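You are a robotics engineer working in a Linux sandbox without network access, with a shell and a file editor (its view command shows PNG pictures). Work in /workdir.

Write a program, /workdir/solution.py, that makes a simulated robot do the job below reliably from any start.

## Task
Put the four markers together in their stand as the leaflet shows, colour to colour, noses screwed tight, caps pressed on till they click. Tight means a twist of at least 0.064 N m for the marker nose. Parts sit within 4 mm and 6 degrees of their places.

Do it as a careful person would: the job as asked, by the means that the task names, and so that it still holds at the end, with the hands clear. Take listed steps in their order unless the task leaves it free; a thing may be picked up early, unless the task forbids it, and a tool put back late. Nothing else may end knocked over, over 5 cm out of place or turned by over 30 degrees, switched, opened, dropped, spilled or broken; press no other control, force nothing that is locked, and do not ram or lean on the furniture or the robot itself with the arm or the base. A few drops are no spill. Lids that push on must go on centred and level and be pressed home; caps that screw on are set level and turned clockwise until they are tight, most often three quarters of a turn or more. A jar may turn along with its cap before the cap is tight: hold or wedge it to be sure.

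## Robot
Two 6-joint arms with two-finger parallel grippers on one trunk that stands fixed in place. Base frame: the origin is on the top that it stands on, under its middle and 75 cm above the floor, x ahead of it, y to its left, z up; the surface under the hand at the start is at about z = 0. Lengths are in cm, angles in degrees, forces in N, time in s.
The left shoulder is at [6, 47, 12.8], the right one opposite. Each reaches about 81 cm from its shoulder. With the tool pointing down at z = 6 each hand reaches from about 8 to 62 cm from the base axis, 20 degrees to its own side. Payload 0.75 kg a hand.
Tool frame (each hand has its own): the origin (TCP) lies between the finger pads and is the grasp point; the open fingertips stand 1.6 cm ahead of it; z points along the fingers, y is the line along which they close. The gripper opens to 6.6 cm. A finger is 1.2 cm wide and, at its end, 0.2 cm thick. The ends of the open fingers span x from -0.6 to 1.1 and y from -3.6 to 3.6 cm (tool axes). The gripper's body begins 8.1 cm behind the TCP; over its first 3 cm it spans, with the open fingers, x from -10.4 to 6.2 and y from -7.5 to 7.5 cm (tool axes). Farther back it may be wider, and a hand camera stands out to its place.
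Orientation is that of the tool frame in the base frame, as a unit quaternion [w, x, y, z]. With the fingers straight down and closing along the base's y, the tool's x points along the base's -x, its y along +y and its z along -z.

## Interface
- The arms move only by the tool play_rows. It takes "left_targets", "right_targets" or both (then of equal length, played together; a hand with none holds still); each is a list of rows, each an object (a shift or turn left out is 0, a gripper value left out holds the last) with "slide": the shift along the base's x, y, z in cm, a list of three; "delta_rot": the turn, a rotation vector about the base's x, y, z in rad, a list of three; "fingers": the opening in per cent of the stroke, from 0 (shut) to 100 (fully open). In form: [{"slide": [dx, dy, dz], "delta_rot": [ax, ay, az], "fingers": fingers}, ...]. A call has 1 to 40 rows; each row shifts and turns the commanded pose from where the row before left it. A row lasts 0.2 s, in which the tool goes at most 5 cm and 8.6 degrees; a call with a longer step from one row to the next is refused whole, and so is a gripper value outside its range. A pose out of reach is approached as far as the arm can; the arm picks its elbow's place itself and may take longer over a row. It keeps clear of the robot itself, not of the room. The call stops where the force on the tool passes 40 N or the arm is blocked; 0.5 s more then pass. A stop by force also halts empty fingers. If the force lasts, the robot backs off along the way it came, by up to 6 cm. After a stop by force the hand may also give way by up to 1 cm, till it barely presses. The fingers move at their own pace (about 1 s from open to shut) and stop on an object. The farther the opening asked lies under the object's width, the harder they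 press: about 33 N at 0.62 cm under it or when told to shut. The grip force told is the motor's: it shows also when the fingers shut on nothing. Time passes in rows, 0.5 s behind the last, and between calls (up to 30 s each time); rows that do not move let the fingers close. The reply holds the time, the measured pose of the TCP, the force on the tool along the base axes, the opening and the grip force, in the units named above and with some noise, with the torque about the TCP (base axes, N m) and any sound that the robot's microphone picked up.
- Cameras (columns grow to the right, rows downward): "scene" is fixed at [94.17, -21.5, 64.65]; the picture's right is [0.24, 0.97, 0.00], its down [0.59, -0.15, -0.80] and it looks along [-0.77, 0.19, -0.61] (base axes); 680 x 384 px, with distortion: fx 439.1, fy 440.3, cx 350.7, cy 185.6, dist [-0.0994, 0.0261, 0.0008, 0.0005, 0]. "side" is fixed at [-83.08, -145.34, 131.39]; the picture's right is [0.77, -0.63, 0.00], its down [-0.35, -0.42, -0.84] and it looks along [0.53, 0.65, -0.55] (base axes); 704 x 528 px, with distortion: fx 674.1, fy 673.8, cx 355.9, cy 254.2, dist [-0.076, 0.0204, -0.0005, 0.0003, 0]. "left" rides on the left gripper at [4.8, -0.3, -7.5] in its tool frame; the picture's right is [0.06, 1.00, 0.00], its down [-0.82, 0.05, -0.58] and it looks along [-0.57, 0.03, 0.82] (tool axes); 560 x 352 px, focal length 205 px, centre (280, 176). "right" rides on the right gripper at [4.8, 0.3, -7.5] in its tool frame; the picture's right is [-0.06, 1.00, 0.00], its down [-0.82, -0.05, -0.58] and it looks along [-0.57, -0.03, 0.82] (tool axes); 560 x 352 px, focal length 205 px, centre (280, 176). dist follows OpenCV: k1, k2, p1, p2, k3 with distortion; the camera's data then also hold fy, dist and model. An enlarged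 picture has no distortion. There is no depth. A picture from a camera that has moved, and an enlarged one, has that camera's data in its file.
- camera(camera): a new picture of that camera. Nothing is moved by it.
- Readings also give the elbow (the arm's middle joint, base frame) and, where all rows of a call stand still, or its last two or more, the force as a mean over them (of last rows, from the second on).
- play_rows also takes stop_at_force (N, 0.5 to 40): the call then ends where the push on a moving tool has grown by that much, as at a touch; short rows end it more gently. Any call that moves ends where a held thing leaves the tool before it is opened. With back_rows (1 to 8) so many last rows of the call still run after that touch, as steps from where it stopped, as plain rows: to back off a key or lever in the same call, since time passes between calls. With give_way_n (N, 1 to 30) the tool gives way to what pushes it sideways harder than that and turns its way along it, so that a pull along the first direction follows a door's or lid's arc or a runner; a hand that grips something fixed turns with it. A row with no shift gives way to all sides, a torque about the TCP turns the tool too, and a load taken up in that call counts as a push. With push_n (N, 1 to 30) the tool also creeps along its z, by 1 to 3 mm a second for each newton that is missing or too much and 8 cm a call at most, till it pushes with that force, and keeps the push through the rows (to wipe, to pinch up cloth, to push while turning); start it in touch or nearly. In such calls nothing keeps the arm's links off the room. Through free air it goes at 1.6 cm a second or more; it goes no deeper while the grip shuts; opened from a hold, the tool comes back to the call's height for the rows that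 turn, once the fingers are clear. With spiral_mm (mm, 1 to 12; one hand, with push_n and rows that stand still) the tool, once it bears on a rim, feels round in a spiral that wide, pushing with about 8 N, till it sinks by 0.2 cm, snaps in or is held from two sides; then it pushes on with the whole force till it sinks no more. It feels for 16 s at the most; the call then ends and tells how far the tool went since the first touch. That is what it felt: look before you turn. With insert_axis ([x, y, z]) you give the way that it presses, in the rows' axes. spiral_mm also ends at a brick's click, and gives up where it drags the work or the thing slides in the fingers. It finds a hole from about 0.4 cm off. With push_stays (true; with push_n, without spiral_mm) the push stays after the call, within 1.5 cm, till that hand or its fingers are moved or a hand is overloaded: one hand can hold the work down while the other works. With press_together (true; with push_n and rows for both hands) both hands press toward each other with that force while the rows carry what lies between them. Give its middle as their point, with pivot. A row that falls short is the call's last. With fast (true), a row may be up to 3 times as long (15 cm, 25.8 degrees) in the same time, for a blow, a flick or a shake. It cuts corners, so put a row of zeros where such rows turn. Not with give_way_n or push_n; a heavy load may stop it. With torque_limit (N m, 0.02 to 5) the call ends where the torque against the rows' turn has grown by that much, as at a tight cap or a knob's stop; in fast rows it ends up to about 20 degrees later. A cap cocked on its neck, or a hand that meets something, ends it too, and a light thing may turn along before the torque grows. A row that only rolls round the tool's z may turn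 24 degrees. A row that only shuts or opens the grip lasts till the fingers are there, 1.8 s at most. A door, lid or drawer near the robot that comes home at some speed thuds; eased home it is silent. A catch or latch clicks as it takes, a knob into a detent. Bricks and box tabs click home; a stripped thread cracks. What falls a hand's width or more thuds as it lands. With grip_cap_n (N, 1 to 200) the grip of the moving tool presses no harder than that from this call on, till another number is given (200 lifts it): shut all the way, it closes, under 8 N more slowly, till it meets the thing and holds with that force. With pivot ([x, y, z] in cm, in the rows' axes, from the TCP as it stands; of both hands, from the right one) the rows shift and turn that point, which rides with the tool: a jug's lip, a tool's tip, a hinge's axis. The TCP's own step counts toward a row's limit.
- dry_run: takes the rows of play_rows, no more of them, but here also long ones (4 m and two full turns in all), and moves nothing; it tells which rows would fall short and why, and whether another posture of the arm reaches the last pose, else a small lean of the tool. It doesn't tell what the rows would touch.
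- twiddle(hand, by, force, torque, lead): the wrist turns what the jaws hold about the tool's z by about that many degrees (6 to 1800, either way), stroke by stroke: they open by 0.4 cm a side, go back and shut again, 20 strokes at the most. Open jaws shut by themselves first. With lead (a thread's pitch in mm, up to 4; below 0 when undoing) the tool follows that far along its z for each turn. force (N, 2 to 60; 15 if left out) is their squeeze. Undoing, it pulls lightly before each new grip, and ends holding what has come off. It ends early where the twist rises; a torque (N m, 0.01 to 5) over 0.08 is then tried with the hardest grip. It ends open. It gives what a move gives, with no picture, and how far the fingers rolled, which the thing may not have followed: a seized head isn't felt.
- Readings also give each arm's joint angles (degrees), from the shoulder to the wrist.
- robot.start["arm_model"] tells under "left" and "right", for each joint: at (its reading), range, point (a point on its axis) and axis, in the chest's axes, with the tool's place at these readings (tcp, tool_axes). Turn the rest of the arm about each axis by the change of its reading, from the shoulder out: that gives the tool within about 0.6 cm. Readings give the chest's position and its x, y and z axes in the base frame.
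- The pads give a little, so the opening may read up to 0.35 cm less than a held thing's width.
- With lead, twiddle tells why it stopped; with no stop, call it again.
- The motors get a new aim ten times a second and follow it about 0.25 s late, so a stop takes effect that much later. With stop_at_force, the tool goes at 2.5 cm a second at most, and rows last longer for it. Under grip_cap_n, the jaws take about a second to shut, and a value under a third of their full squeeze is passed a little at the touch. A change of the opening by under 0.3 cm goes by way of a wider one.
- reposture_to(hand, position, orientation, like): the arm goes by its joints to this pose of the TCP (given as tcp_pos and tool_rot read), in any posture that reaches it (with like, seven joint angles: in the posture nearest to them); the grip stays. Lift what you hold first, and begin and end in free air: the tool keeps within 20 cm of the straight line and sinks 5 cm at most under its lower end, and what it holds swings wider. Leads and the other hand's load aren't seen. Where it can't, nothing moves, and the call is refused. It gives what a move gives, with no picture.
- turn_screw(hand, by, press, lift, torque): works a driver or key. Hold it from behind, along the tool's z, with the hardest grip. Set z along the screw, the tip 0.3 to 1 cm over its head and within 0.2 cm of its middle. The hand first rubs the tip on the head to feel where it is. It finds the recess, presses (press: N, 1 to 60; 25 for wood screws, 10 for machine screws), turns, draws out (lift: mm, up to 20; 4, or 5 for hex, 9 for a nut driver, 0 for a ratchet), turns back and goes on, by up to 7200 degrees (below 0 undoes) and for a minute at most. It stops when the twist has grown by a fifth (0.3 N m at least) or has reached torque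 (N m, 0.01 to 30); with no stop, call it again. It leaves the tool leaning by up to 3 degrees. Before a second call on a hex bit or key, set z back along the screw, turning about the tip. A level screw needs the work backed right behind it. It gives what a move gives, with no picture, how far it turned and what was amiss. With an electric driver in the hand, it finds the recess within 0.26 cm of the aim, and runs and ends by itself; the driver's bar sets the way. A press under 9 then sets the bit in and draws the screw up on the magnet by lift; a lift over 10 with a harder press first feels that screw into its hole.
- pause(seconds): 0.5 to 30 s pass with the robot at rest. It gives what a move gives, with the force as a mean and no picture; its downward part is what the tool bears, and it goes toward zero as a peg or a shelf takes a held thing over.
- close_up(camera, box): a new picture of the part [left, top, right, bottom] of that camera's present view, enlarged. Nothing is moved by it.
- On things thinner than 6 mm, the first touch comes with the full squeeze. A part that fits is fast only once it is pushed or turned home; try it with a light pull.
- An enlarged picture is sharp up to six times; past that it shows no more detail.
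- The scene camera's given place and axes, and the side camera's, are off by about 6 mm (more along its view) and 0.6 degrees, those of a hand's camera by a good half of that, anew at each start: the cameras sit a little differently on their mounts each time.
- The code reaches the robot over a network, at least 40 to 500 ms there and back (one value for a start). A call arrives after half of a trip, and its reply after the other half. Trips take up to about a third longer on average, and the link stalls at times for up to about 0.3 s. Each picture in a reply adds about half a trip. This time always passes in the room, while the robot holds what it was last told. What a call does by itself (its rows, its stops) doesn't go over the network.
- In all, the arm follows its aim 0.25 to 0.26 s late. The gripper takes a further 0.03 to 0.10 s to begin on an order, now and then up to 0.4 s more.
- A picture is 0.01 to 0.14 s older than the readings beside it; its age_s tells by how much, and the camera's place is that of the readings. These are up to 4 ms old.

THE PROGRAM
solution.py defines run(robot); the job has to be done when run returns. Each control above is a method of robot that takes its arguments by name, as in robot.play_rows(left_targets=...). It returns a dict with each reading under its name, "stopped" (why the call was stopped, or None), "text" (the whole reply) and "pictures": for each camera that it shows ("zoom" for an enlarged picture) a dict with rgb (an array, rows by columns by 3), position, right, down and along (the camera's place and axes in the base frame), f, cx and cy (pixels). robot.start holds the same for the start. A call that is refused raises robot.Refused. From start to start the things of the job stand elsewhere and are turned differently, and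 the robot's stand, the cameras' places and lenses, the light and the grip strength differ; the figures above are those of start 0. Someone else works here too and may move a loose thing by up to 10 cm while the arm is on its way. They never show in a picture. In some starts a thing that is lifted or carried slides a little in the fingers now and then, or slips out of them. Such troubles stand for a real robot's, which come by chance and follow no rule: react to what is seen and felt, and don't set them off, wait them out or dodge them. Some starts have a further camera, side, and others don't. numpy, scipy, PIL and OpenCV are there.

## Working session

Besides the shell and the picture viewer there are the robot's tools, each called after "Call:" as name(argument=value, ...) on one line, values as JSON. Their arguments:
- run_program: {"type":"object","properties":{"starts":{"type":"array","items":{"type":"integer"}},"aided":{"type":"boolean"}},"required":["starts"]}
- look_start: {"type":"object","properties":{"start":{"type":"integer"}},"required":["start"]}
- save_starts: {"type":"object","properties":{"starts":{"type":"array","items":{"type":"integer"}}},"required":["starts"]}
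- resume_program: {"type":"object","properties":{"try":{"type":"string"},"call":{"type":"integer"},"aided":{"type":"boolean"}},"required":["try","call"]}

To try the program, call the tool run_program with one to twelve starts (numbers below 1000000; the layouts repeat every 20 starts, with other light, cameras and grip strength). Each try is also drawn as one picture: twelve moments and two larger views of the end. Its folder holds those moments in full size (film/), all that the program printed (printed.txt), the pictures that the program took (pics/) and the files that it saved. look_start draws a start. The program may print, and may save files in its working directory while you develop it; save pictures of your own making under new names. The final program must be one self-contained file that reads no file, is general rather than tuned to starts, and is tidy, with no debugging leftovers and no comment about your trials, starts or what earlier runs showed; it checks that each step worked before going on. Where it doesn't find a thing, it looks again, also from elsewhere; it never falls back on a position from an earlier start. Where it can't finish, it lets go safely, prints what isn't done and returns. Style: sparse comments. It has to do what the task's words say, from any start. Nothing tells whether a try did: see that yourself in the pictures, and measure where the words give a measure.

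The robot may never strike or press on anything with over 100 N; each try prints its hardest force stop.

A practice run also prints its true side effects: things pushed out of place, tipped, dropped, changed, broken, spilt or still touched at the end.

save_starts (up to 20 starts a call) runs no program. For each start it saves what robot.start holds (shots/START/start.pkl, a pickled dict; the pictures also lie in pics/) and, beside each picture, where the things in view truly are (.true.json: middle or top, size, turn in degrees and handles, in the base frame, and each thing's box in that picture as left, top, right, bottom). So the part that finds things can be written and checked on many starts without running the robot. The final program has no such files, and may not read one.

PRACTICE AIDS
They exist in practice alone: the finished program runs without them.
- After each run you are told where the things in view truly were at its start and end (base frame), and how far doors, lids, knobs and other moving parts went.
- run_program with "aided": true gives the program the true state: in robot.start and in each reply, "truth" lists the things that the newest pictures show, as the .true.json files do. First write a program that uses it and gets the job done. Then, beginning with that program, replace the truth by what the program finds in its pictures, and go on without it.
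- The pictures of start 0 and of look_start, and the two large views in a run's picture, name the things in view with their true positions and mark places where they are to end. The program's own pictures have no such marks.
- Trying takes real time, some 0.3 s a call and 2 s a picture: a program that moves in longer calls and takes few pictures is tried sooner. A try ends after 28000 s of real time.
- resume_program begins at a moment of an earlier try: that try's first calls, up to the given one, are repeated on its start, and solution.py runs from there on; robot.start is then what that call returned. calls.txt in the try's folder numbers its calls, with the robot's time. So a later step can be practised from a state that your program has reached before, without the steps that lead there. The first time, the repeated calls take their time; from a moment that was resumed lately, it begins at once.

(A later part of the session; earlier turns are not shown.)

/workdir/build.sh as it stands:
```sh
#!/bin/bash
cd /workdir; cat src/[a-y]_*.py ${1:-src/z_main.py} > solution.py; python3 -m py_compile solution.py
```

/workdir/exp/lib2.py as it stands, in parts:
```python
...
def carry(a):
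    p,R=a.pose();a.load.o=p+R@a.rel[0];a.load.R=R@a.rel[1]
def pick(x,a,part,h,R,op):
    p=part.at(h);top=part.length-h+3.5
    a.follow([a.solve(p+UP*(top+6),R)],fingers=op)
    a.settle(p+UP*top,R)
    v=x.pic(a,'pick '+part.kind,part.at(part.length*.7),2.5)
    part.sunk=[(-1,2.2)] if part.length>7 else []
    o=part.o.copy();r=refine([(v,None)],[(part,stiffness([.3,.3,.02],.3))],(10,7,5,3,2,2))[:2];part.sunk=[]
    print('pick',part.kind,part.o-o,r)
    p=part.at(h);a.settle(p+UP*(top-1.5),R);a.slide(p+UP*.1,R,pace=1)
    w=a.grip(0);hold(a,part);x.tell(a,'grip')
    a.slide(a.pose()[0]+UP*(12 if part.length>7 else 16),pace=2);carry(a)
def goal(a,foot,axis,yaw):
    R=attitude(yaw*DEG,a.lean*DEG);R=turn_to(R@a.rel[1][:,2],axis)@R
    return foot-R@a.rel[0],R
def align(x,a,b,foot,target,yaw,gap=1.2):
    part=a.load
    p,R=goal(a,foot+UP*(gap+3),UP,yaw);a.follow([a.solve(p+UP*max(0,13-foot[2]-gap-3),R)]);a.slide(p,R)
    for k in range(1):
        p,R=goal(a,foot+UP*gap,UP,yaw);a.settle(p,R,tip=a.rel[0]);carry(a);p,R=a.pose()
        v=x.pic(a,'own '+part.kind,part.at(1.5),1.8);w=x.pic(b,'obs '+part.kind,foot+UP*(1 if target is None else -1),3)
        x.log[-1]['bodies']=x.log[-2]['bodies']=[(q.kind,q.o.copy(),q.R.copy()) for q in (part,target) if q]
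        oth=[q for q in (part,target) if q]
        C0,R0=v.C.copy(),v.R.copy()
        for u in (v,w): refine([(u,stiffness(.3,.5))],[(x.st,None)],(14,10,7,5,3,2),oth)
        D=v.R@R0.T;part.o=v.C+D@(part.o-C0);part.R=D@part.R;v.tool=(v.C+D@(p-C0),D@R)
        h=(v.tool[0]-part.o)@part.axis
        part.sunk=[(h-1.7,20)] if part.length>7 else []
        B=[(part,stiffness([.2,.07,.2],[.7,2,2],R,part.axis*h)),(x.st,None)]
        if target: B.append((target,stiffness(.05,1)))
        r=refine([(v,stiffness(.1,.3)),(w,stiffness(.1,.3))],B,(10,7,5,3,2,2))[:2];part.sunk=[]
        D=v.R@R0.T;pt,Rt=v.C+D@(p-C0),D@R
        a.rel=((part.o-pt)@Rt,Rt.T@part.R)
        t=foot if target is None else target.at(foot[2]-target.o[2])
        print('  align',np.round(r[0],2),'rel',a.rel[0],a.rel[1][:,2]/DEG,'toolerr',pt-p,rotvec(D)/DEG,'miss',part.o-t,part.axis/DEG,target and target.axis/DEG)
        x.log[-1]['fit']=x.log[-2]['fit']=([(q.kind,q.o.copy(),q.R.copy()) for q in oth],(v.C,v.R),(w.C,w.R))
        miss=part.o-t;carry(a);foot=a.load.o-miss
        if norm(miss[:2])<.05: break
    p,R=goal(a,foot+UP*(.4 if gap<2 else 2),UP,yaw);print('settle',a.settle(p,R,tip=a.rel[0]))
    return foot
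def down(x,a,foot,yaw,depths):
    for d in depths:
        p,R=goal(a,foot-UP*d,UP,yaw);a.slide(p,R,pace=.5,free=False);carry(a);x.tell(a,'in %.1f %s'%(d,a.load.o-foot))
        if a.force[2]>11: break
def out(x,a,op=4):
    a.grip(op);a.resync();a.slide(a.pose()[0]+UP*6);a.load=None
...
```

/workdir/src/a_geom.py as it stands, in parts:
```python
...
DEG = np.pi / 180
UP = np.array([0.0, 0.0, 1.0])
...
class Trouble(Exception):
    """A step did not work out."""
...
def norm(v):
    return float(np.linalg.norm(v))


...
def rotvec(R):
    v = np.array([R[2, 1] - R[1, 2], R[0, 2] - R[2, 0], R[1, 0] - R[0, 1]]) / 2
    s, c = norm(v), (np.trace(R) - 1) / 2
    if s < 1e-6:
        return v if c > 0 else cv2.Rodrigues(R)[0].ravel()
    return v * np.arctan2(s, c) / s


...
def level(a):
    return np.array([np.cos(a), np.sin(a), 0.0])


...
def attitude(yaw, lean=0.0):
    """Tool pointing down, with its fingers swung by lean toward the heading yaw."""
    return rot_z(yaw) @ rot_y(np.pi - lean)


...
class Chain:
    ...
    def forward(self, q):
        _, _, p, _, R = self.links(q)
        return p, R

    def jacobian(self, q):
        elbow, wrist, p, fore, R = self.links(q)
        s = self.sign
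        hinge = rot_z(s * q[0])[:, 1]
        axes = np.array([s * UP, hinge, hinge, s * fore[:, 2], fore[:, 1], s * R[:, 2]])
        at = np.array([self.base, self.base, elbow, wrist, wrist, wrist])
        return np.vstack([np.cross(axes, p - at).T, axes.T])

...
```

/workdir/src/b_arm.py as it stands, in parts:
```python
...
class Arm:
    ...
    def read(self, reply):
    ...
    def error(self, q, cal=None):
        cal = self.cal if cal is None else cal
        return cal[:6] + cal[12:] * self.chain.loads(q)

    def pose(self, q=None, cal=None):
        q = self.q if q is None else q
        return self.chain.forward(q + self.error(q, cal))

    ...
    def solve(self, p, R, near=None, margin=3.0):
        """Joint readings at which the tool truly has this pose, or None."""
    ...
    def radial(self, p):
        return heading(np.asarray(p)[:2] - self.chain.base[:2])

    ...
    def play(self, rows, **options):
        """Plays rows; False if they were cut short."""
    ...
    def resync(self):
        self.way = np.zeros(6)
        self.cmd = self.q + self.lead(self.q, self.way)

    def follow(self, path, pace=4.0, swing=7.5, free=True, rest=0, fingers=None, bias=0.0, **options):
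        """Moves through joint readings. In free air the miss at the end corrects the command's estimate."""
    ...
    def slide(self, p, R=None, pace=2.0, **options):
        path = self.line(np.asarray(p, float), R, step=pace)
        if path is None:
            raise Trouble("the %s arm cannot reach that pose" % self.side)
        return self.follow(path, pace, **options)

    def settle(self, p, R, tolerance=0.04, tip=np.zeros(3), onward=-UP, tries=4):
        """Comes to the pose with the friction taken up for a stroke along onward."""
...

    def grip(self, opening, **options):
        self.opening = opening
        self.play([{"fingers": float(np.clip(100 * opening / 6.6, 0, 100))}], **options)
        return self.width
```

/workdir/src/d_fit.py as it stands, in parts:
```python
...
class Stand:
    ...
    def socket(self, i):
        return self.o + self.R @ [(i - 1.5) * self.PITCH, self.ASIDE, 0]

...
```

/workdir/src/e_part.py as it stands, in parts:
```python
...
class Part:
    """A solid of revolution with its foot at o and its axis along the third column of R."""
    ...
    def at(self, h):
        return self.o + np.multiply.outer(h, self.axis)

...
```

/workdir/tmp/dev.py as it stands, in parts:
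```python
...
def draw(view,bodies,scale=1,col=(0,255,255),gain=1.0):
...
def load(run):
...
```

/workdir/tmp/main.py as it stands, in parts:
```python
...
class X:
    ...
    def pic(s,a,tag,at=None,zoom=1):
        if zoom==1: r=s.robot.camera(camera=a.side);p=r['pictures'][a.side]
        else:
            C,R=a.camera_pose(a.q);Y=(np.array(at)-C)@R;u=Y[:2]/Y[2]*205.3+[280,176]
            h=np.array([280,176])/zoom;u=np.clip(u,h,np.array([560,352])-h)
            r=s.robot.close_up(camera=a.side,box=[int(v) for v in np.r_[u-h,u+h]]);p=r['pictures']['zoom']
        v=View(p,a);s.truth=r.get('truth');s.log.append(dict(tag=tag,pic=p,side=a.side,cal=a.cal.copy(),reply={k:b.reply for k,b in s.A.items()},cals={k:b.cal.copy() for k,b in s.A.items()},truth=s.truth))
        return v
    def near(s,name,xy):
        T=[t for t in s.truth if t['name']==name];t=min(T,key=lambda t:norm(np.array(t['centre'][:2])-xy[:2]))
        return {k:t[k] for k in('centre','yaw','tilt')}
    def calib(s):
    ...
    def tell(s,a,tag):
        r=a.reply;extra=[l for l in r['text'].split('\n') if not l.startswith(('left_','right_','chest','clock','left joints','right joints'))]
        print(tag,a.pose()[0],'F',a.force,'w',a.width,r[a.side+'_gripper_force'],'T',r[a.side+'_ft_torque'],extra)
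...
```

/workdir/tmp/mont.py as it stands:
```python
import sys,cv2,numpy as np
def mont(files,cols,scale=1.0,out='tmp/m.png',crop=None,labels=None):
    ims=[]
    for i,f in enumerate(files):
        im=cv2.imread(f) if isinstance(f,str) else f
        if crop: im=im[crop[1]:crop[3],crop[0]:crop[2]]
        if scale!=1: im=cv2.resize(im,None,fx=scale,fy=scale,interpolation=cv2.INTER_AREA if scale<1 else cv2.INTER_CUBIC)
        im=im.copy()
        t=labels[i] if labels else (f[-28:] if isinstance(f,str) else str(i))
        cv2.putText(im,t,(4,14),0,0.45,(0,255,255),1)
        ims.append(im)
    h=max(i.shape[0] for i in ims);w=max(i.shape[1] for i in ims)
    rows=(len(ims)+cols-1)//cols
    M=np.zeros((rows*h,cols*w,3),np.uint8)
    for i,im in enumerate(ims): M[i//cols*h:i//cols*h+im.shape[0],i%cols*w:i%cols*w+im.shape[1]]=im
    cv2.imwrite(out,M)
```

Call:
run_program(starts=[0,20], aided=true)

```text
start 0: the program ran to its end; ended at 118 s after 120 calls; force stops 0; side effects: none; picture: runs/011_start0/film.png
truly, at the start (base frame, cm): marker stand middle [27.9, 2.9, 1.9], turned -94.0 degrees; marker barrel middle [36.9, 29.0, 5.6], turned -90.0 degrees; ink cartridge middle [31.1, 22.0, 6.1], turned -90.0 degrees; marker barrel middle [25.3, 29.0, 5.6], turned -90.0 degrees; ink cartridge middle [42.7, 22.0, 6.1], turned -90.0 degrees; marker barrel middle [42.7, 29.0, 5.6], turned -90.0 degrees; ink cartridge middle [25.3, 22.0, 6.1], turned -90.0 degrees; marker barrel middle [31.1, 29.0, 5.6], turned -90.0 degrees; ink cartridge middle [36.9, 22.0, 6.1], turned -90.0 degrees; marker nose middle [20.1, -22.7, 3.0], turned -129.0 degrees; nib cap middle [18.1, -8.6, 2.0], turned -71.0 degrees; marker nose middle [19.5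, 8.6, 3.0], turned 70.0 degrees; nib cap middle [41.3, -35.6, 2.0], turned -1.0 degrees; marker nose middle [46.6, -9.1, 3.0], turned -130.0 degrees; nib cap middle [14.2, -26.1, 2.0], turned -147.0 degrees; marker nose middle [29.4, -20.0, 3.8], turned -81.0 degrees
truly, at the end (base frame, cm): marker stand middle [27.9, 2.9, 1.9], turned -94.0 degrees; marker barrel middle [36.9, 29.0, 5.6], turned -90.0 degrees; ink cartridge middle [31.1, 22.0, 6.1], turned -90.0 degrees; marker barrel middle [25.3, 29.0, 5.6], turned -90.0 degrees; ink cartridge middle [42.7, 22.0, 6.1], turned -90.0 degrees; marker barrel middle [42.7, 29.0, 5.6], turned -90.0 degrees; ink cartridge middle [25.3, 22.0, 6.1], turned -90.0 degrees; marker barrel middle [31.1, 29.0, 5.6], turned -90.0 degrees; ink cartridge middle [36.9, 22.0, 6.1], turned -90.0 degrees; marker nose middle [20.1, -22.7, 3.0], turned -129.0 degrees; nib cap middle [18.1, -8.6, 2.0], turned -71.0 degrees; marker nose middle [19.5, 8.6, 3.0], turned 70.0 degrees; nib cap middle [41.3, -35.6, 2.0], turned -1.0 degrees; marker nose middle [46.6, -9.1, 3.0], turned -130.0 degrees; nib cap middle [14.2, -26.1, 2.0], turned -147.0 degrees; marker nose middle [29.4, -20.0, 3.8], turned -81.0 degrees

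start 20: the program ran to its end; ended at 134 s after 120 calls; force stops 0; side effects: none; picture: runs/011_start20/film.png
truly, at the start (base frame, cm): marker stand middle [27.9, 2.9, 1.9], turned -94.0 degrees; marker barrel middle [36.9, 29.0, 5.6], turned -90.0 degrees; ink cartridge middle [31.1, 22.0, 6.1], turned -90.0 degrees; marker barrel middle [25.3, 29.0, 5.6], turned -90.0 degrees; ink cartridge middle [42.7, 22.0, 6.1], turned -90.0 degrees; marker barrel middle [42.7, 29.0, 5.6], turned -90.0 degrees; ink cartridge middle [25.3, 22.0, 6.1], turned -90.0 degrees; marker barrel middle [31.1, 29.0, 5.6], turned -90.0 degrees; ink cartridge middle [36.9, 22.0, 6.1], turned -90.0 degrees; marker nose middle [20.1, -22.7, 3.0], turned -129.0 degrees; nib cap middle [18.1, -8.6, 2.0], turned -71.0 degrees; marker nose middle [19.5, 8.6, 3.0], turned 70.0 degrees; nib cap middle [41.3, -35.6, 2.0], turned -1.0 degrees; marker nose middle [46.6, -9.1, 3.0], turned -130.0 degrees; nib cap middle [14.2, -26.1, 2.0], turned -147.0 degrees; marker nose middle [29.4, -20.0, 3.8], turned -81.0 degrees
truly, at the end (base frame, cm): marker stand middle [27.9, 2.9, 1.9], turned -94.0 degrees; marker barrel middle [36.9, 29.0, 5.6], turned -90.0 degrees; ink cartridge middle [31.1, 22.0, 6.1], turned -90.0 degrees; marker barrel middle [25.3, 29.0, 5.6], turned -90.0 degrees; ink cartridge middle [42.7, 22.0, 6.1], turned -90.0 degrees; marker barrel middle [42.7, 29.0, 5.6], turned -90.0 degrees; ink cartridge middle [25.3, 22.0, 6.1], turned -90.0 degrees; marker barrel middle [31.1, 29.0, 5.6], turned -90.0 degrees; ink cartridge middle [36.9, 22.0, 6.1], turned -90.0 degrees; marker nose middle [20.1, -22.7, 3.0], turned -129.0 degrees; nib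 cap middle [18.1, -8.6, 2.0], turned -71.0 degrees; marker nose middle [19.5, 8.6, 3.0], turned 70.0 degrees; nib cap middle [41.3, -35.6, 2.0], turned -1.0 degrees; marker nose middle [46.6, -9.1, 3.0], turned -130.0 degrees; nib cap middle [14.2, -26.1, 2.0], turned -147.0 degrees; marker nose middle [29.4, -20.0, 3.8], turned -81.0 degrees
```

```bash
cd /workdir; cat > tmp/t4.py <<'E'
exec(open('tmp/dev.py').read())
for run in ('011_start0','011_start20'):
    A,st,view,log=load(run);L=A['left'];D=pickle.load(open(f'runs/{run}/d.pkl','rb'))
    rad=level(L.radial([28,6]));F=np.c_[rad,np.cross(UP,rad),UP]
    p0,R0=L.chain.forward(D[0][3]);c=np.zeros(3);out={}
    for i,(tag,rows,r,q) in enumerate(D):
        if i: c=c+sum(np.array(w.get('slide',[0,0,0])) for w in rows)
        p,R=L.chain.forward(q);out.setdefault(tag,[]).append(np.r_[c@F*10,(np.array(r['left_tcp_pos'])-D[0][2]['left_tcp_pos'])@F*10,(q-D[0][3])/DEG])
    print(run)
    for tag,v in out.items():
        v=np.array(v);print(tag)
        f=lambda a,n=1:' '.join(f'{x:.{n}f}' for x in a)
        if tag=='tan': print(' cmd',f(v[:,1]),'\n tan',f(v[:,4]),'\n rad',f(v[:,3]),'\n j1',f(v[:,6]),'\n j4',f(v[:,9]))
        elif tag=='rad': print(' cmd',f(v[:,0]),'\n rad',f(v[:,3]),'\n z',f(v[:,5]),'\n tan',f(v[:,4]),'\n j2',f(v[:,7]),'\n j3',f(v[:,8]),'\n j5',f(v[:,10]))
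        elif tag!='away':
            for w in v: print('   ',f(w[3:6]-w[:3]),'|',f(w[6:]))
E
python3 tmp/t4.py
```

```text
011_start0
tan
 cmd 0.0 0.3 0.6 0.9 1.2 1.5 1.8 2.1 2.4 2.7 3.0 3.3 3.6 3.9 3.6 3.3 3.0 2.7 2.4 2.1 1.8 1.5 1.2 0.9 0.6 0.3 -0.0 -0.3 -0.0 0.3 0.6 0.9 1.2 1.5 1.8 2.1 2.4 2.7 3.0 3.3 3.6 3.9 
 tan 0.0 0.1 0.1 0.1 0.2 0.2 0.4 0.3 0.4 1.2 1.3 1.3 3.6 3.6 3.6 3.6 3.6 3.6 3.6 3.6 3.6 3.6 3.1 2.1 2.0 1.9 1.9 1.9 1.9 1.9 1.9 1.9 1.9 1.9 1.9 1.9 1.9 3.1 3.1 3.1 3.1 3.1 
 rad 0.0 0.0 0.2 0.2 0.2 0.2 0.2 0.3 0.3 0.4 0.5 0.6 0.6 0.6 0.7 0.7 0.8 0.8 0.9 0.9 0.9 0.9 1.0 1.0 1.0 1.0 1.0 1.0 1.0 1.0 1.0 1.0 1.0 1.0 1.0 1.0 1.0 1.1 1.1 1.1 1.1 1.1 
 j1 0.0 -0.0 -0.0 -0.0 -0.0 -0.0 -0.0 -0.0 -0.1 -0.2 -0.2 -0.2 -0.4 -0.4 -0.4 -0.4 -0.4 -0.4 -0.4 -0.4 -0.4 -0.4 -0.4 -0.3 -0.3 -0.3 -0.3 -0.2 -0.2 -0.2 -0.2 -0.2 -0.2 -0.2 -0.2 -0.2 -0.2 -0.4 -0.4 -0.4 -0.4 -0.4 
 j4 0.0 -0.0 -0.0 -0.0 -0.0 -0.0 -0.0 -0.0 0.0 0.0 0.0 0.0 -0.0 -0.0 -0.0 -0.0 -0.0 -0.0 -0.0 -0.0 -0.0 -0.0 0.0 0.0 0.0 0.0 0.0 0.0 -0.0 -0.0 -0.0 -0.0 -0.0 -0.0 -0.0 -0.0 0.0 0.0 0.0 0.0 0.0 0.0
rad
 cmd 0.6 1.2 1.8 2.4 3.0 3.6 4.2 4.8 5.4 6.0 6.6 7.2 7.8 8.4 7.8 7.2 6.6 6.0 5.4 4.8 4.2 3.6 3.0 2.4 1.8 1.2 0.6 -0.0 0.6 1.2 1.8 2.4 3.0 3.6 4.2 4.8 5.4 6.0 6.6 7.2 7.8 8.4 
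 rad 1.1 1.3 1.4 1.6 2.7 3.2 4.4 5.0 5.9 5.9 6.4 7.0 7.6 8.1 8.3 8.4 8.4 8.4 8.4 7.5 7.5 7.5 6.7 6.1 5.7 5.2 4.6 3.6 3.7 3.7 3.7 3.8 4.1 4.1 4.9 5.1 5.4 6.0 6.1 7.3 7.9 9.1 
 z 0.0 1.1 1.2 0.6 0.8 0.4 0.0 -0.3 -0.4 -0.3 -0.5 0.4 0.3 0.2 0.2 0.3 0.3 0.3 0.3 -3.0 -2.9 -2.9 -4.4 -6.2 -7.3 -8.4 -8.1 -7.9 -7.9 -7.8 -7.6 -7.2 -5.6 -5.3 -3.3 -2.1 -1.6 0.1 0.2 0.9 0.7 0.7 
 tan 3.3 3.4 3.4 3.4 3.7 3.6 3.9 4.0 4.0 4.1 4.2 4.2 4.1 4.2 4.2 4.3 4.3 4.3 4.3 4.3 4.3 4.2 4.5 4.3 4.2 4.4 4.4 4.3 4.3 4.3 4.3 4.5 4.3 4.3 4.4 4.2 4.4 4.3 4.3 4.4 4.4 4.5 
 j2 0.2 0.2 0.3 0.3 0.5 0.7 1.0 1.1 1.3 1.3 1.4 1.6 1.8 1.9 2.0 2.0 2.0 2.0 2.0 2.0 2.0 2.0 2.0 1.9 1.9 1.8 1.7 1.5 1.4 1.4 1.4 1.4 1.4 1.4 1.4 1.4 1.4 1.4 1.4 1.7 1.8 2.2 
 j3 -0.4 -0.6 -0.6 -0.7 -1.0 -1.2 -1.6 -1.8 -2.0 -2.0 -2.2 -2.6 -2.9 -3.1 -3.1 -3.2 -3.2 -3.2 -3.2 -2.6 -2.6 -2.6 -2.3 -1.9 -1.6 -1.3 -1.2 -0.8 -0.8 -0.8 -0.8 -0.9 -1.1 -1.2 -1.6 -1.8 -1.9 -2.3 -2.3 -2.9 -3.1 -3.6 
 j5 0.1 0.2 0.2 0.2 0.3 0.4 0.5 0.5 0.5 0.5 0.6 0.8 0.9 1.0 1.0 1.0 1.0 1.0 1.0 0.8 0.8 0.8 0.8 0.6 0.5 0.4 0.4 0.3 0.2 0.2 0.2 0.2 0.3 0.3 0.5 0.6 0.6 0.7 0.7 1.0 1.0 1.2
still
    0.5 0.6 1.1 | -0.5 2.2 -3.7 -0.0 1.4 -0.5
    0.6 0.6 1.1 | -0.5 2.2 -3.8 -0.0 1.4 -0.5
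    0.6 0.7 1.1 | -0.5 2.2 -3.8 -0.0 1.4 -0.5
    0.7 0.6 1.2 | -0.5 2.2 -3.8 -0.0 1.4 -0.5
away
back
    2.0 1.4 -2.1 | -0.6 2.9 -4.1 -0.0 1.6 -0.7
    2.4 2.2 -1.1 | -0.7 2.9 -4.5 -0.0 1.8 -0.8
    2.3 2.6 -3.5 | -0.8 2.9 -4.0 0.0 1.4 -0.9
    3.1 1.2 -2.5 | -0.6 3.0 -4.3 -0.0 1.5 -0.6
    3.2 1.4 -3.5 | -0.6 3.0 -4.2 -0.0 1.4 -0.7
    2.9 1.9 -4.3 | -0.7 3.0 -4.0 0.0 1.3 -0.7
slow
    2.5 2.5 -2.8 | -0.8 3.0 -4.3 0.0 1.6 -0.8
    2.6 2.7 -3.9 | -0.8 3.0 -4.1 0.0 1.5 -0.8
    2.7 3.7 -3.7 | -0.9 3.0 -4.1 -0.0 1.4 -0.9
    2.5 3.1 -4.7 | -0.8 3.0 -3.8 -0.0 1.3 -0.9
    2.2 4.0 -4.0 | -0.9 3.0 -3.9 -0.0 1.4 -1.0
    2.4 4.2 -2.0 | -1.0 3.0 -4.3 0.0 1.6 -1.0
down
    2.4 4.2 -4.5 | -1.0 2.9 -3.5 0.0 1.0 -1.0
    2.3 4.2 -4.4 | -1.0 2.9 -3.2 0.0 0.8 -1.0
    2.2 4.0 -5.4 | -1.0 2.9 -2.7 0.0 0.4 -1.0
    2.2 3.9 -5.8 | -1.0 2.9 -2.4 0.0 0.1 -1.0
    2.3 3.2 -5.1 | -0.9 2.9 -2.1 0.0 -0.1 -0.9
    2.0 3.1 -6.7 | -0.8 2.8 -1.5 -0.0 -0.6 -0.9
    2.6 3.0 -6.1 | -0.8 2.8 -1.3 -0.0 -0.9 -0.9
    3.1 2.9 -5.5 | -0.8 2.9 -1.2 -0.0 -1.1 -0.9
    3.2 2.9 -4.5 | -0.8 2.8 -1.0 -0.0 -1.3 -0.9
    2.7 3.1 -5.4 | -0.8 2.8 -0.5 -0.0 -1.6 -0.9
    2.8 2.9 -5.2 | -0.8 2.8 -0.3 -0.0 -1.9 -0.9
    2.7 3.0 -6.2 | -0.8 2.8 0.3 -0.0 -2.3 -0.9
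011_start20
tan
 cmd 0.0 0.3 0.6 0.9 1.2 1.5 1.8 2.1 2.4 2.7 3.0 3.3 3.6 3.9 3.6 3.3 3.0 2.7 2.4 2.1 1.8 1.5 1.2 0.9 0.6 0.3 -0.0 -0.3 -0.0 0.3 0.6 0.9 1.2 1.5 1.8 2.1 2.4 2.7 3.0 3.3 3.6 3.9 
 tan 0.0 0.0 0.0 0.1 0.2 0.3 0.9 1.0 1.0 2.1 2.1 2.1 2.6 2.7 2.7 2.7 2.7 2.8 2.8 2.8 2.7 2.7 2.7 2.1 2.1 2.0 1.4 0.6 0.6 0.6 0.6 0.6 0.6 0.6 0.6 0.6 0.6 1.6 1.6 2.0 2.4 2.4 
 rad 0.0 -0.1 -0.1 -0.0 -0.2 -0.3 0.2 0.3 0.3 0.3 0.3 0.5 0.5 0.5 0.7 0.7 0.7 0.8 0.8 0.8 0.9 0.9 0.9 0.8 0.8 0.7 0.8 0.9 0.9 0.8 0.8 0.8 0.9 0.8 0.8 0.8 0.8 0.6 0.6 0.6 1.0 1.1 
 j1 0.0 -0.0 -0.0 -0.0 -0.0 -0.0 -0.1 -0.1 -0.1 -0.3 -0.3 -0.3 -0.3 -0.3 -0.4 -0.4 -0.4 -0.4 -0.4 -0.4 -0.4 -0.4 -0.4 -0.3 -0.3 -0.3 -0.2 -0.1 -0.1 -0.1 -0.1 -0.1 -0.1 -0.1 -0.1 -0.1 -0.1 -0.2 -0.2 -0.3 -0.3 -0.3 
 j4 0.0 -0.0 -0.0 -0.0 -0.0 -0.0 -0.0 -0.0 -0.0 0.0 0.0 0.0 -0.0 0.0 0.1 0.1 0.1 0.1 0.1 0.1 0.1 0.1 0.1 0.1 0.1 0.1 0.1 0.1 0.1 0.1 0.1 0.1 0.1 0.1 0.1 0.1 0.1 0.1 0.1 0.1 0.1 0.1
rad
 cmd 0.6 1.2 1.8 2.4 3.0 3.6 4.2 4.8 5.4 6.0 6.6 7.2 7.8 8.4 7.8 7.2 6.6 6.0 5.4 4.8 4.2 3.6 3.0 2.4 1.8 1.2 0.6 -0.0 0.6 1.2 1.8 2.4 3.0 3.6 4.2 4.8 5.4 6.0 6.6 7.2 7.8 8.4 
 rad 0.9 0.9 0.9 1.3 1.7 2.2 3.0 3.6 4.7 5.7 6.3 6.9 7.6 7.7 7.8 7.8 7.8 7.8 7.5 7.4 6.4 6.4 6.1 5.5 5.2 4.6 4.5 3.7 3.8 3.6 3.6 3.8 3.8 4.5 4.7 5.4 5.4 6.2 6.3 6.7 7.3 7.9 
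 z -3.8 -3.8 -3.8 -3.7 -3.7 -3.6 -3.6 -2.7 -3.1 -3.3 -3.5 -3.8 -3.9 -3.8 -3.7 -3.7 -3.8 -3.9 -5.3 -5.5 -8.3 -8.3 -8.7 -10.0 -10.4 -12.1 -12.1 -11.8 -12.1 -12.0 -11.8 -11.4 -11.0 -9.1 -8.7 -7.3 -7.0 -4.6 -4.5 -3.8 -2.9 -3.0 
 tan 3.2 3.2 3.2 3.2 3.3 3.3 3.1 3.4 3.5 3.3 3.4 3.5 3.5 3.6 3.6 3.6 3.6 3.6 3.5 3.5 3.3 3.4 3.3 3.9 4.4 4.3 4.3 4.4 4.5 4.4 4.4 4.5 4.4 3.9 3.9 4.2 4.2 4.3 4.2 4.3 4.4 4.6 
 j2 0.5 0.5 0.5 0.5 0.6 0.8 1.0 1.1 1.4 1.6 1.8 1.9 2.0 2.1 2.1 2.1 2.1 2.1 2.1 2.1 2.1 2.1 2.1 2.1 2.0 2.0 2.0 1.8 1.8 1.8 1.7 1.7 1.7 1.7 1.7 1.7 1.7 1.7 1.7 1.8 2.0 2.2 
 j3 0.0 0.0 0.0 -0.1 -0.3 -0.5 -0.8 -1.2 -1.6 -1.9 -2.1 -2.3 -2.4 -2.5 -2.5 -2.6 -2.5 -2.5 -2.3 -2.3 -1.7 -1.7 -1.6 -1.3 -1.2 -0.8 -0.8 -0.6 -0.5 -0.5 -0.5 -0.5 -0.6 -0.9 -1.0 -1.3 -1.3 -1.8 -1.8 -2.2 -2.6 -2.8 
 j5 -0.1 -0.1 -0.1 -0.1 0.0 0.1 0.2 0.4 0.5 0.6 0.7 0.7 0.8 0.8 0.8 0.8 0.8 0.8 0.7 0.7 0.4 0.4 0.4 0.4 0.4 0.3 0.2 0.2 0.1 0.1 0.1 0.1 0.1 0.2 0.2 0.2 0.3 0.5 0.5 0.7 0.9 1.0
still
    -0.3 0.7 -2.9 | -0.5 2.2 -2.9 -0.1 1.0 -0.5
    -0.3 0.7 -2.9 | -0.5 2.2 -2.9 -0.1 1.0 -0.5
    -0.1 0.7 -2.8 | -0.5 2.2 -2.9 -0.1 1.0 -0.5
    -0.1 0.7 -2.7 | -0.5 2.2 -3.0 -0.2 1.0 -0.5
away
back
    1.4 0.7 -6.3 | -0.5 2.9 -3.3 -0.2 1.2 -0.6
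    1.6 -0.4 -6.8 | -0.3 2.9 -3.2 -0.2 1.0 -0.5
    2.3 0.9 -4.7 | -0.5 2.9 -3.7 -0.2 1.2 -0.6
    2.3 1.6 -6.1 | -0.6 3.1 -3.6 -0.2 1.3 -0.7
    2.2 0.8 -7.0 | -0.5 3.0 -3.5 -0.2 1.1 -0.6
    2.7 0.7 -3.6 | -0.5 3.1 -4.2 -0.2 1.5 -0.6
slow
    2.8 1.5 -6.2 | -0.6 3.1 -3.7 -0.2 1.2 -0.6
    2.5 1.4 -6.1 | -0.5 3.1 -3.7 -0.2 1.3 -0.6
    2.3 1.9 -5.2 | -0.6 3.1 -3.9 -0.2 1.4 -0.7
    2.3 3.1 -7.4 | -0.8 3.1 -3.4 -0.2 1.1 -0.8
    2.2 3.1 -7.0 | -0.8 3.1 -3.5 -0.2 1.2 -0.9
    2.4 3.3 -6.0 | -0.8 3.0 -3.6 -0.2 1.2 -0.9
down
    2.7 2.5 -6.5 | -0.7 3.1 -3.3 -0.2 0.9 -0.8
    2.5 2.0 -5.8 | -0.6 3.0 -3.0 -0.2 0.7 -0.7
    1.7 1.9 -8.2 | -0.6 3.0 -2.3 -0.2 0.3 -0.7
    1.9 2.0 -8.5 | -0.6 3.0 -1.9 -0.2 -0.0 -0.7
    2.4 2.1 -8.2 | -0.6 3.0 -1.7 -0.2 -0.4 -0.7
    2.0 2.1 -9.0 | -0.6 3.0 -1.2 -0.2 -0.7 -0.7
    1.9 1.9 -9.5 | -0.6 2.9 -0.8 -0.2 -1.1 -0.7
    2.1 1.9 -8.0 | -0.6 2.9 -0.8 -0.2 -1.1 -0.7
    2.1 1.8 -9.3 | -0.6 2.9 -0.2 -0.2 -1.6 -0.7
    2.6 1.9 -8.2 | -0.6 2.9 -0.1 -0.2 -1.9 -0.7
    2.5 1.8 -9.2 | -0.6 2.9 0.4 -0.2 -2.3 -0.7
    2.4 1.8 -9.3 | -0.6 2.9 0.8 -0.2 -2.6 -0.7
```

```bash
cd /workdir
cat > tmp/t5.py <<'E'
exec(open('tmp/dev.py').read())
ims=[]
for run,idx in (('009_start0',(9,10)),('009_start20',(9,10,14,15))):
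    A,st,view,log=load(run)
    for i in idx:
        v=view(i);B,c0,c1=log[i]['fit'];v.C,v.R=c0 if 'own' in log[i]['tag'] else c1
        P=[]
        for k,o,R in B: p=Part(k,'red',o);p.R=R;P.append(p)
        ims.append(draw(v,P+[st],3,gain=1.5)[:,520:1160])
mont(ims,3,.95,'tmp/m1.png')
E
python3 tmp/t5.py
```

```text
(no output)
```

View /workdir/tmp/m1.png

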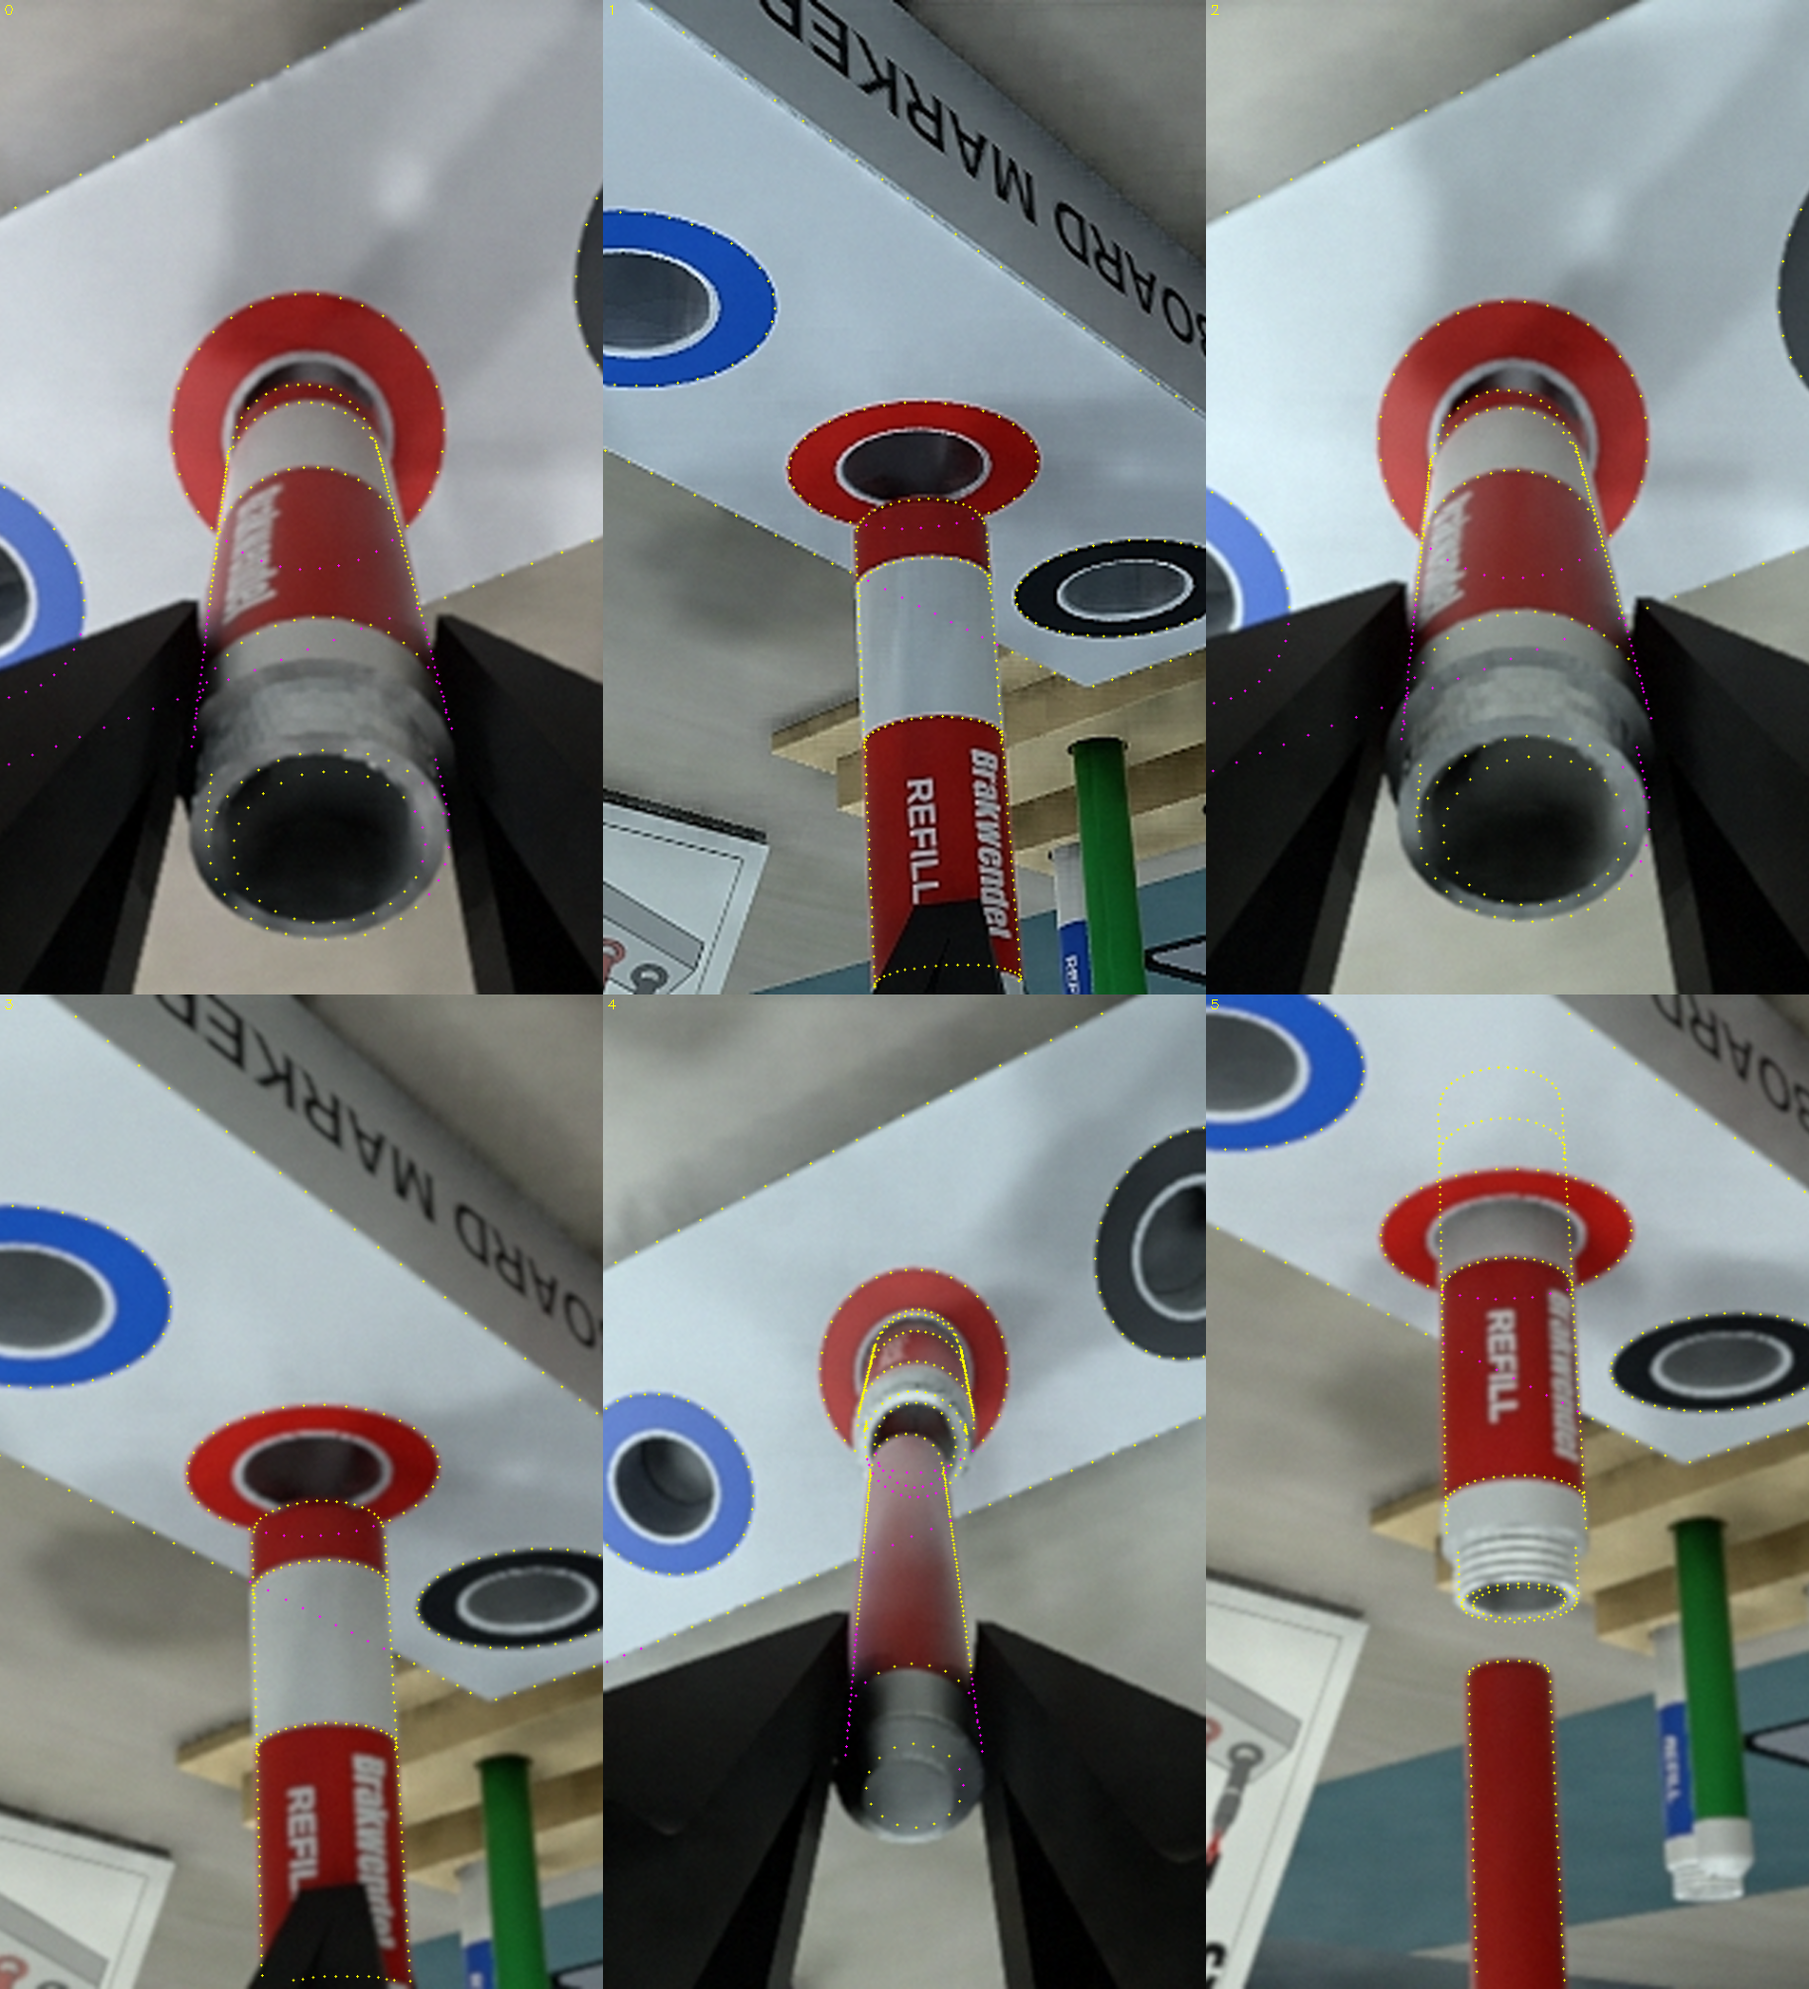

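```bash
cd /workdir; python3 - <<'E'
s=open('src/b_arm.py').read()
s=s.replace('''    def grip(self''','''    def nudge(self, tip, shift, drop):
        """One fine step: down by drop, and the tip sideways by the wrist alone while the turret rests in its dead band."""
        before, band = self.q, self.band(self.q)
        J = self.chain.jacobian(before + self.error(before))
        step = np.linalg.lstsq(J, [0, 0, -drop, 0, 0, 0], rcond=1e-3)[0]
        lever = J[:3] + np.cross(J[3:].T, self.pose()[1] @ tip).T
        step[3:5] += np.linalg.lstsq(lever[:2, 3:5], shift[:2], rcond=0.05)[0]
        way = np.where(np.abs(step) > 0.02 * DEG, np.sign(step), self.way)
        way[0] = 0
        cmd = self.cmd + step + (way - self.way) * band * [1, 1, 1, 0.7, 0.7, 1]
        (p0, R0), (p1, R1) = self.chain.forward(self.cmd), self.chain.forward(cmd)
        if not self.play([{"slide": (p1 - p0).tolist(), "delta_rot": rotvec(R1 @ R0.T).tolist()}]):
            self.resync()
            raise Trouble("the %s arm was stopped: %s" % (self.side, self.stopped))
        self.cmd, self.way = cmd, np.where(np.abs(self.q - before) > 0.08 * DEG, np.sign(self.q - before), way)

    def grip(self''')
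open('src/b_arm.py','w').write(s)
s=open('exp/lib2.py').read()
s=s[:s.index("    p,R=goal(a,foot+UP*(.4")]+"    return foot\n"+s[s.index("def down("):]
s=s.replace("a.settle(p,R,tip=a.rel[0]);carry(a)","a.settle(p,R,.15,tip=a.rel[0]);carry(a)").replace("a.settle(p+UP*top,R)","a.settle(p+UP*top,R,.3)").replace("a.settle(p+UP*(top-1.5),R)","a.settle(p+UP*(top-1.5),R,.08)")
s+='''
def probe(x,a,f,enough=.35,steps=25):
    carry(a);lag=0;txt='';n=0
    for k in range(steps):
        e=f-a.load.o;h=-e[2]
        txt+=' (%.1f %.1f|%.1f F%.0f)'%(*(-10*e),a.force[2])
        if h<-enough: break
        if lag>.55:
            n+=1;e=e+.03*np.sqrt(max(n-2,0))*level(n*1.2)
        if h>.2: drop=min(max(h-.3,.4),.7) if norm(e[:2])<.04+.15*max(h-.4,0) else 0;lag=0
        else: drop=np.clip(.65-lag,0,.35)
        a.nudge(a.rel[0],e*(1 if lag>.55 else .8),drop);z=a.load.o[2];carry(a);lag+=drop-(z-a.load.o[2])
    print('probe',txt);return h<-enough
'''
open('exp/lib2.py','w').write(s)
E
cat > exp/e6.py <<'E'
def state(x,h):
    x.truth=x.robot.camera(camera='right')['truth']
    b,n=x.near('marker barrel',h),x.near('marker nose',h)
    return 'barrel %s y%d t%d nose %s y%d t%d rel %d'%(b['centre'],b['yaw'],b['tilt'],n['centre'],n['yaw'],n['tilt'],(b['yaw']-n['yaw'])%360)
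def go(x):
    x.calib();L,R,st=x.L,x.R,x.st;L.lean=R.lean=0
    hole=st.socket(1);print('hole',hole);S=x.shift;yaw=-30
    x.go(R,hole+[-13,-15,12],47,30)
    b=Part('barrel','red',np.array([25.3,29,.8])+S);pick(x,L,b,7,attitude(0),3.6)
    f=align(x,L,R,hole,None,yaw)
    for k in range(5):
        ok=probe(x,L,f)
        if k<4: p,Q=goal(L,f+UP*1.2,UP,yaw);L.slide(L.pose()[0]+UP*1.5,free=False);L.settle(p,Q,.15,tip=L.rel[0])
    if not ok: return
    down(x,L,f,yaw,[2.7])
    out(x,L)
    b.o,b.R=hole-UP*2.95,np.eye(3);b.sunk=[(-1,3.1)]
    L.slide(L.pose()[0]+UP*6)
    c=Part('cartridge','red',np.array([42.7,22,.8])+S);pick(x,L,c,9.3,attitude(0),3)
    f=align(x,L,R,b.at(9.5),b,yaw)
    if not probe(x,L,f): return
    down(x,L,f,yaw,[3,7.2]);out(x,L,3)
    L.slide(L.pose()[0]+UP*6)
    n=Part('nose','red',np.array([19.5,8.6,0])+S);pick(x,L,n,2.2,attitude(-90*DEG),4.5)
    f=align(x,L,R,b.at(9.5),b,yaw,2.5)
    probe(x,L,f+UP*1.3);probe(x,L,f,steps=8)
    print(state(x,hole));p,Q=L.pose();p=p-Q@[L.rel[0][0],0,0]*0+Q@[L.rel[0][0],0,0]
    first=True;stops=0
    for k,push in enumerate([3,3,6,6,6,6,10,10,10,14,14,14]):
        if not first:
            L.grip(3.5);L.resync();q=L.solve(p-UP*.08*min(k,5),Q,L.q);q[5]=120*DEG;L.follow([q],swing=8);P,Q2=L.pose(q);L.settle(P,Q2,.1);L.grip(0)
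        first=False
        z=L.pose()[1][:,2];L.play([{}]*3,push_n=push);j=L.q[5]
        L.play([{'delta_rot':list(z*15*DEG)}]*(16 if k else 8),push_n=push,torque_limit=.08+.03*stops);stops+=bool(L.stopped)
        x.tell(L,'push %d turned %d'%(push,(L.q[5]-j)/DEG));print('   ',state(x,hole))
    x.pic(R,'end',hole+UP*7,4)
E
cat exp/common.py exp/lib2.py exp/e6.py > tmp/main.py; ./build.sh tmp/main.py
```

```text
(no output)
```

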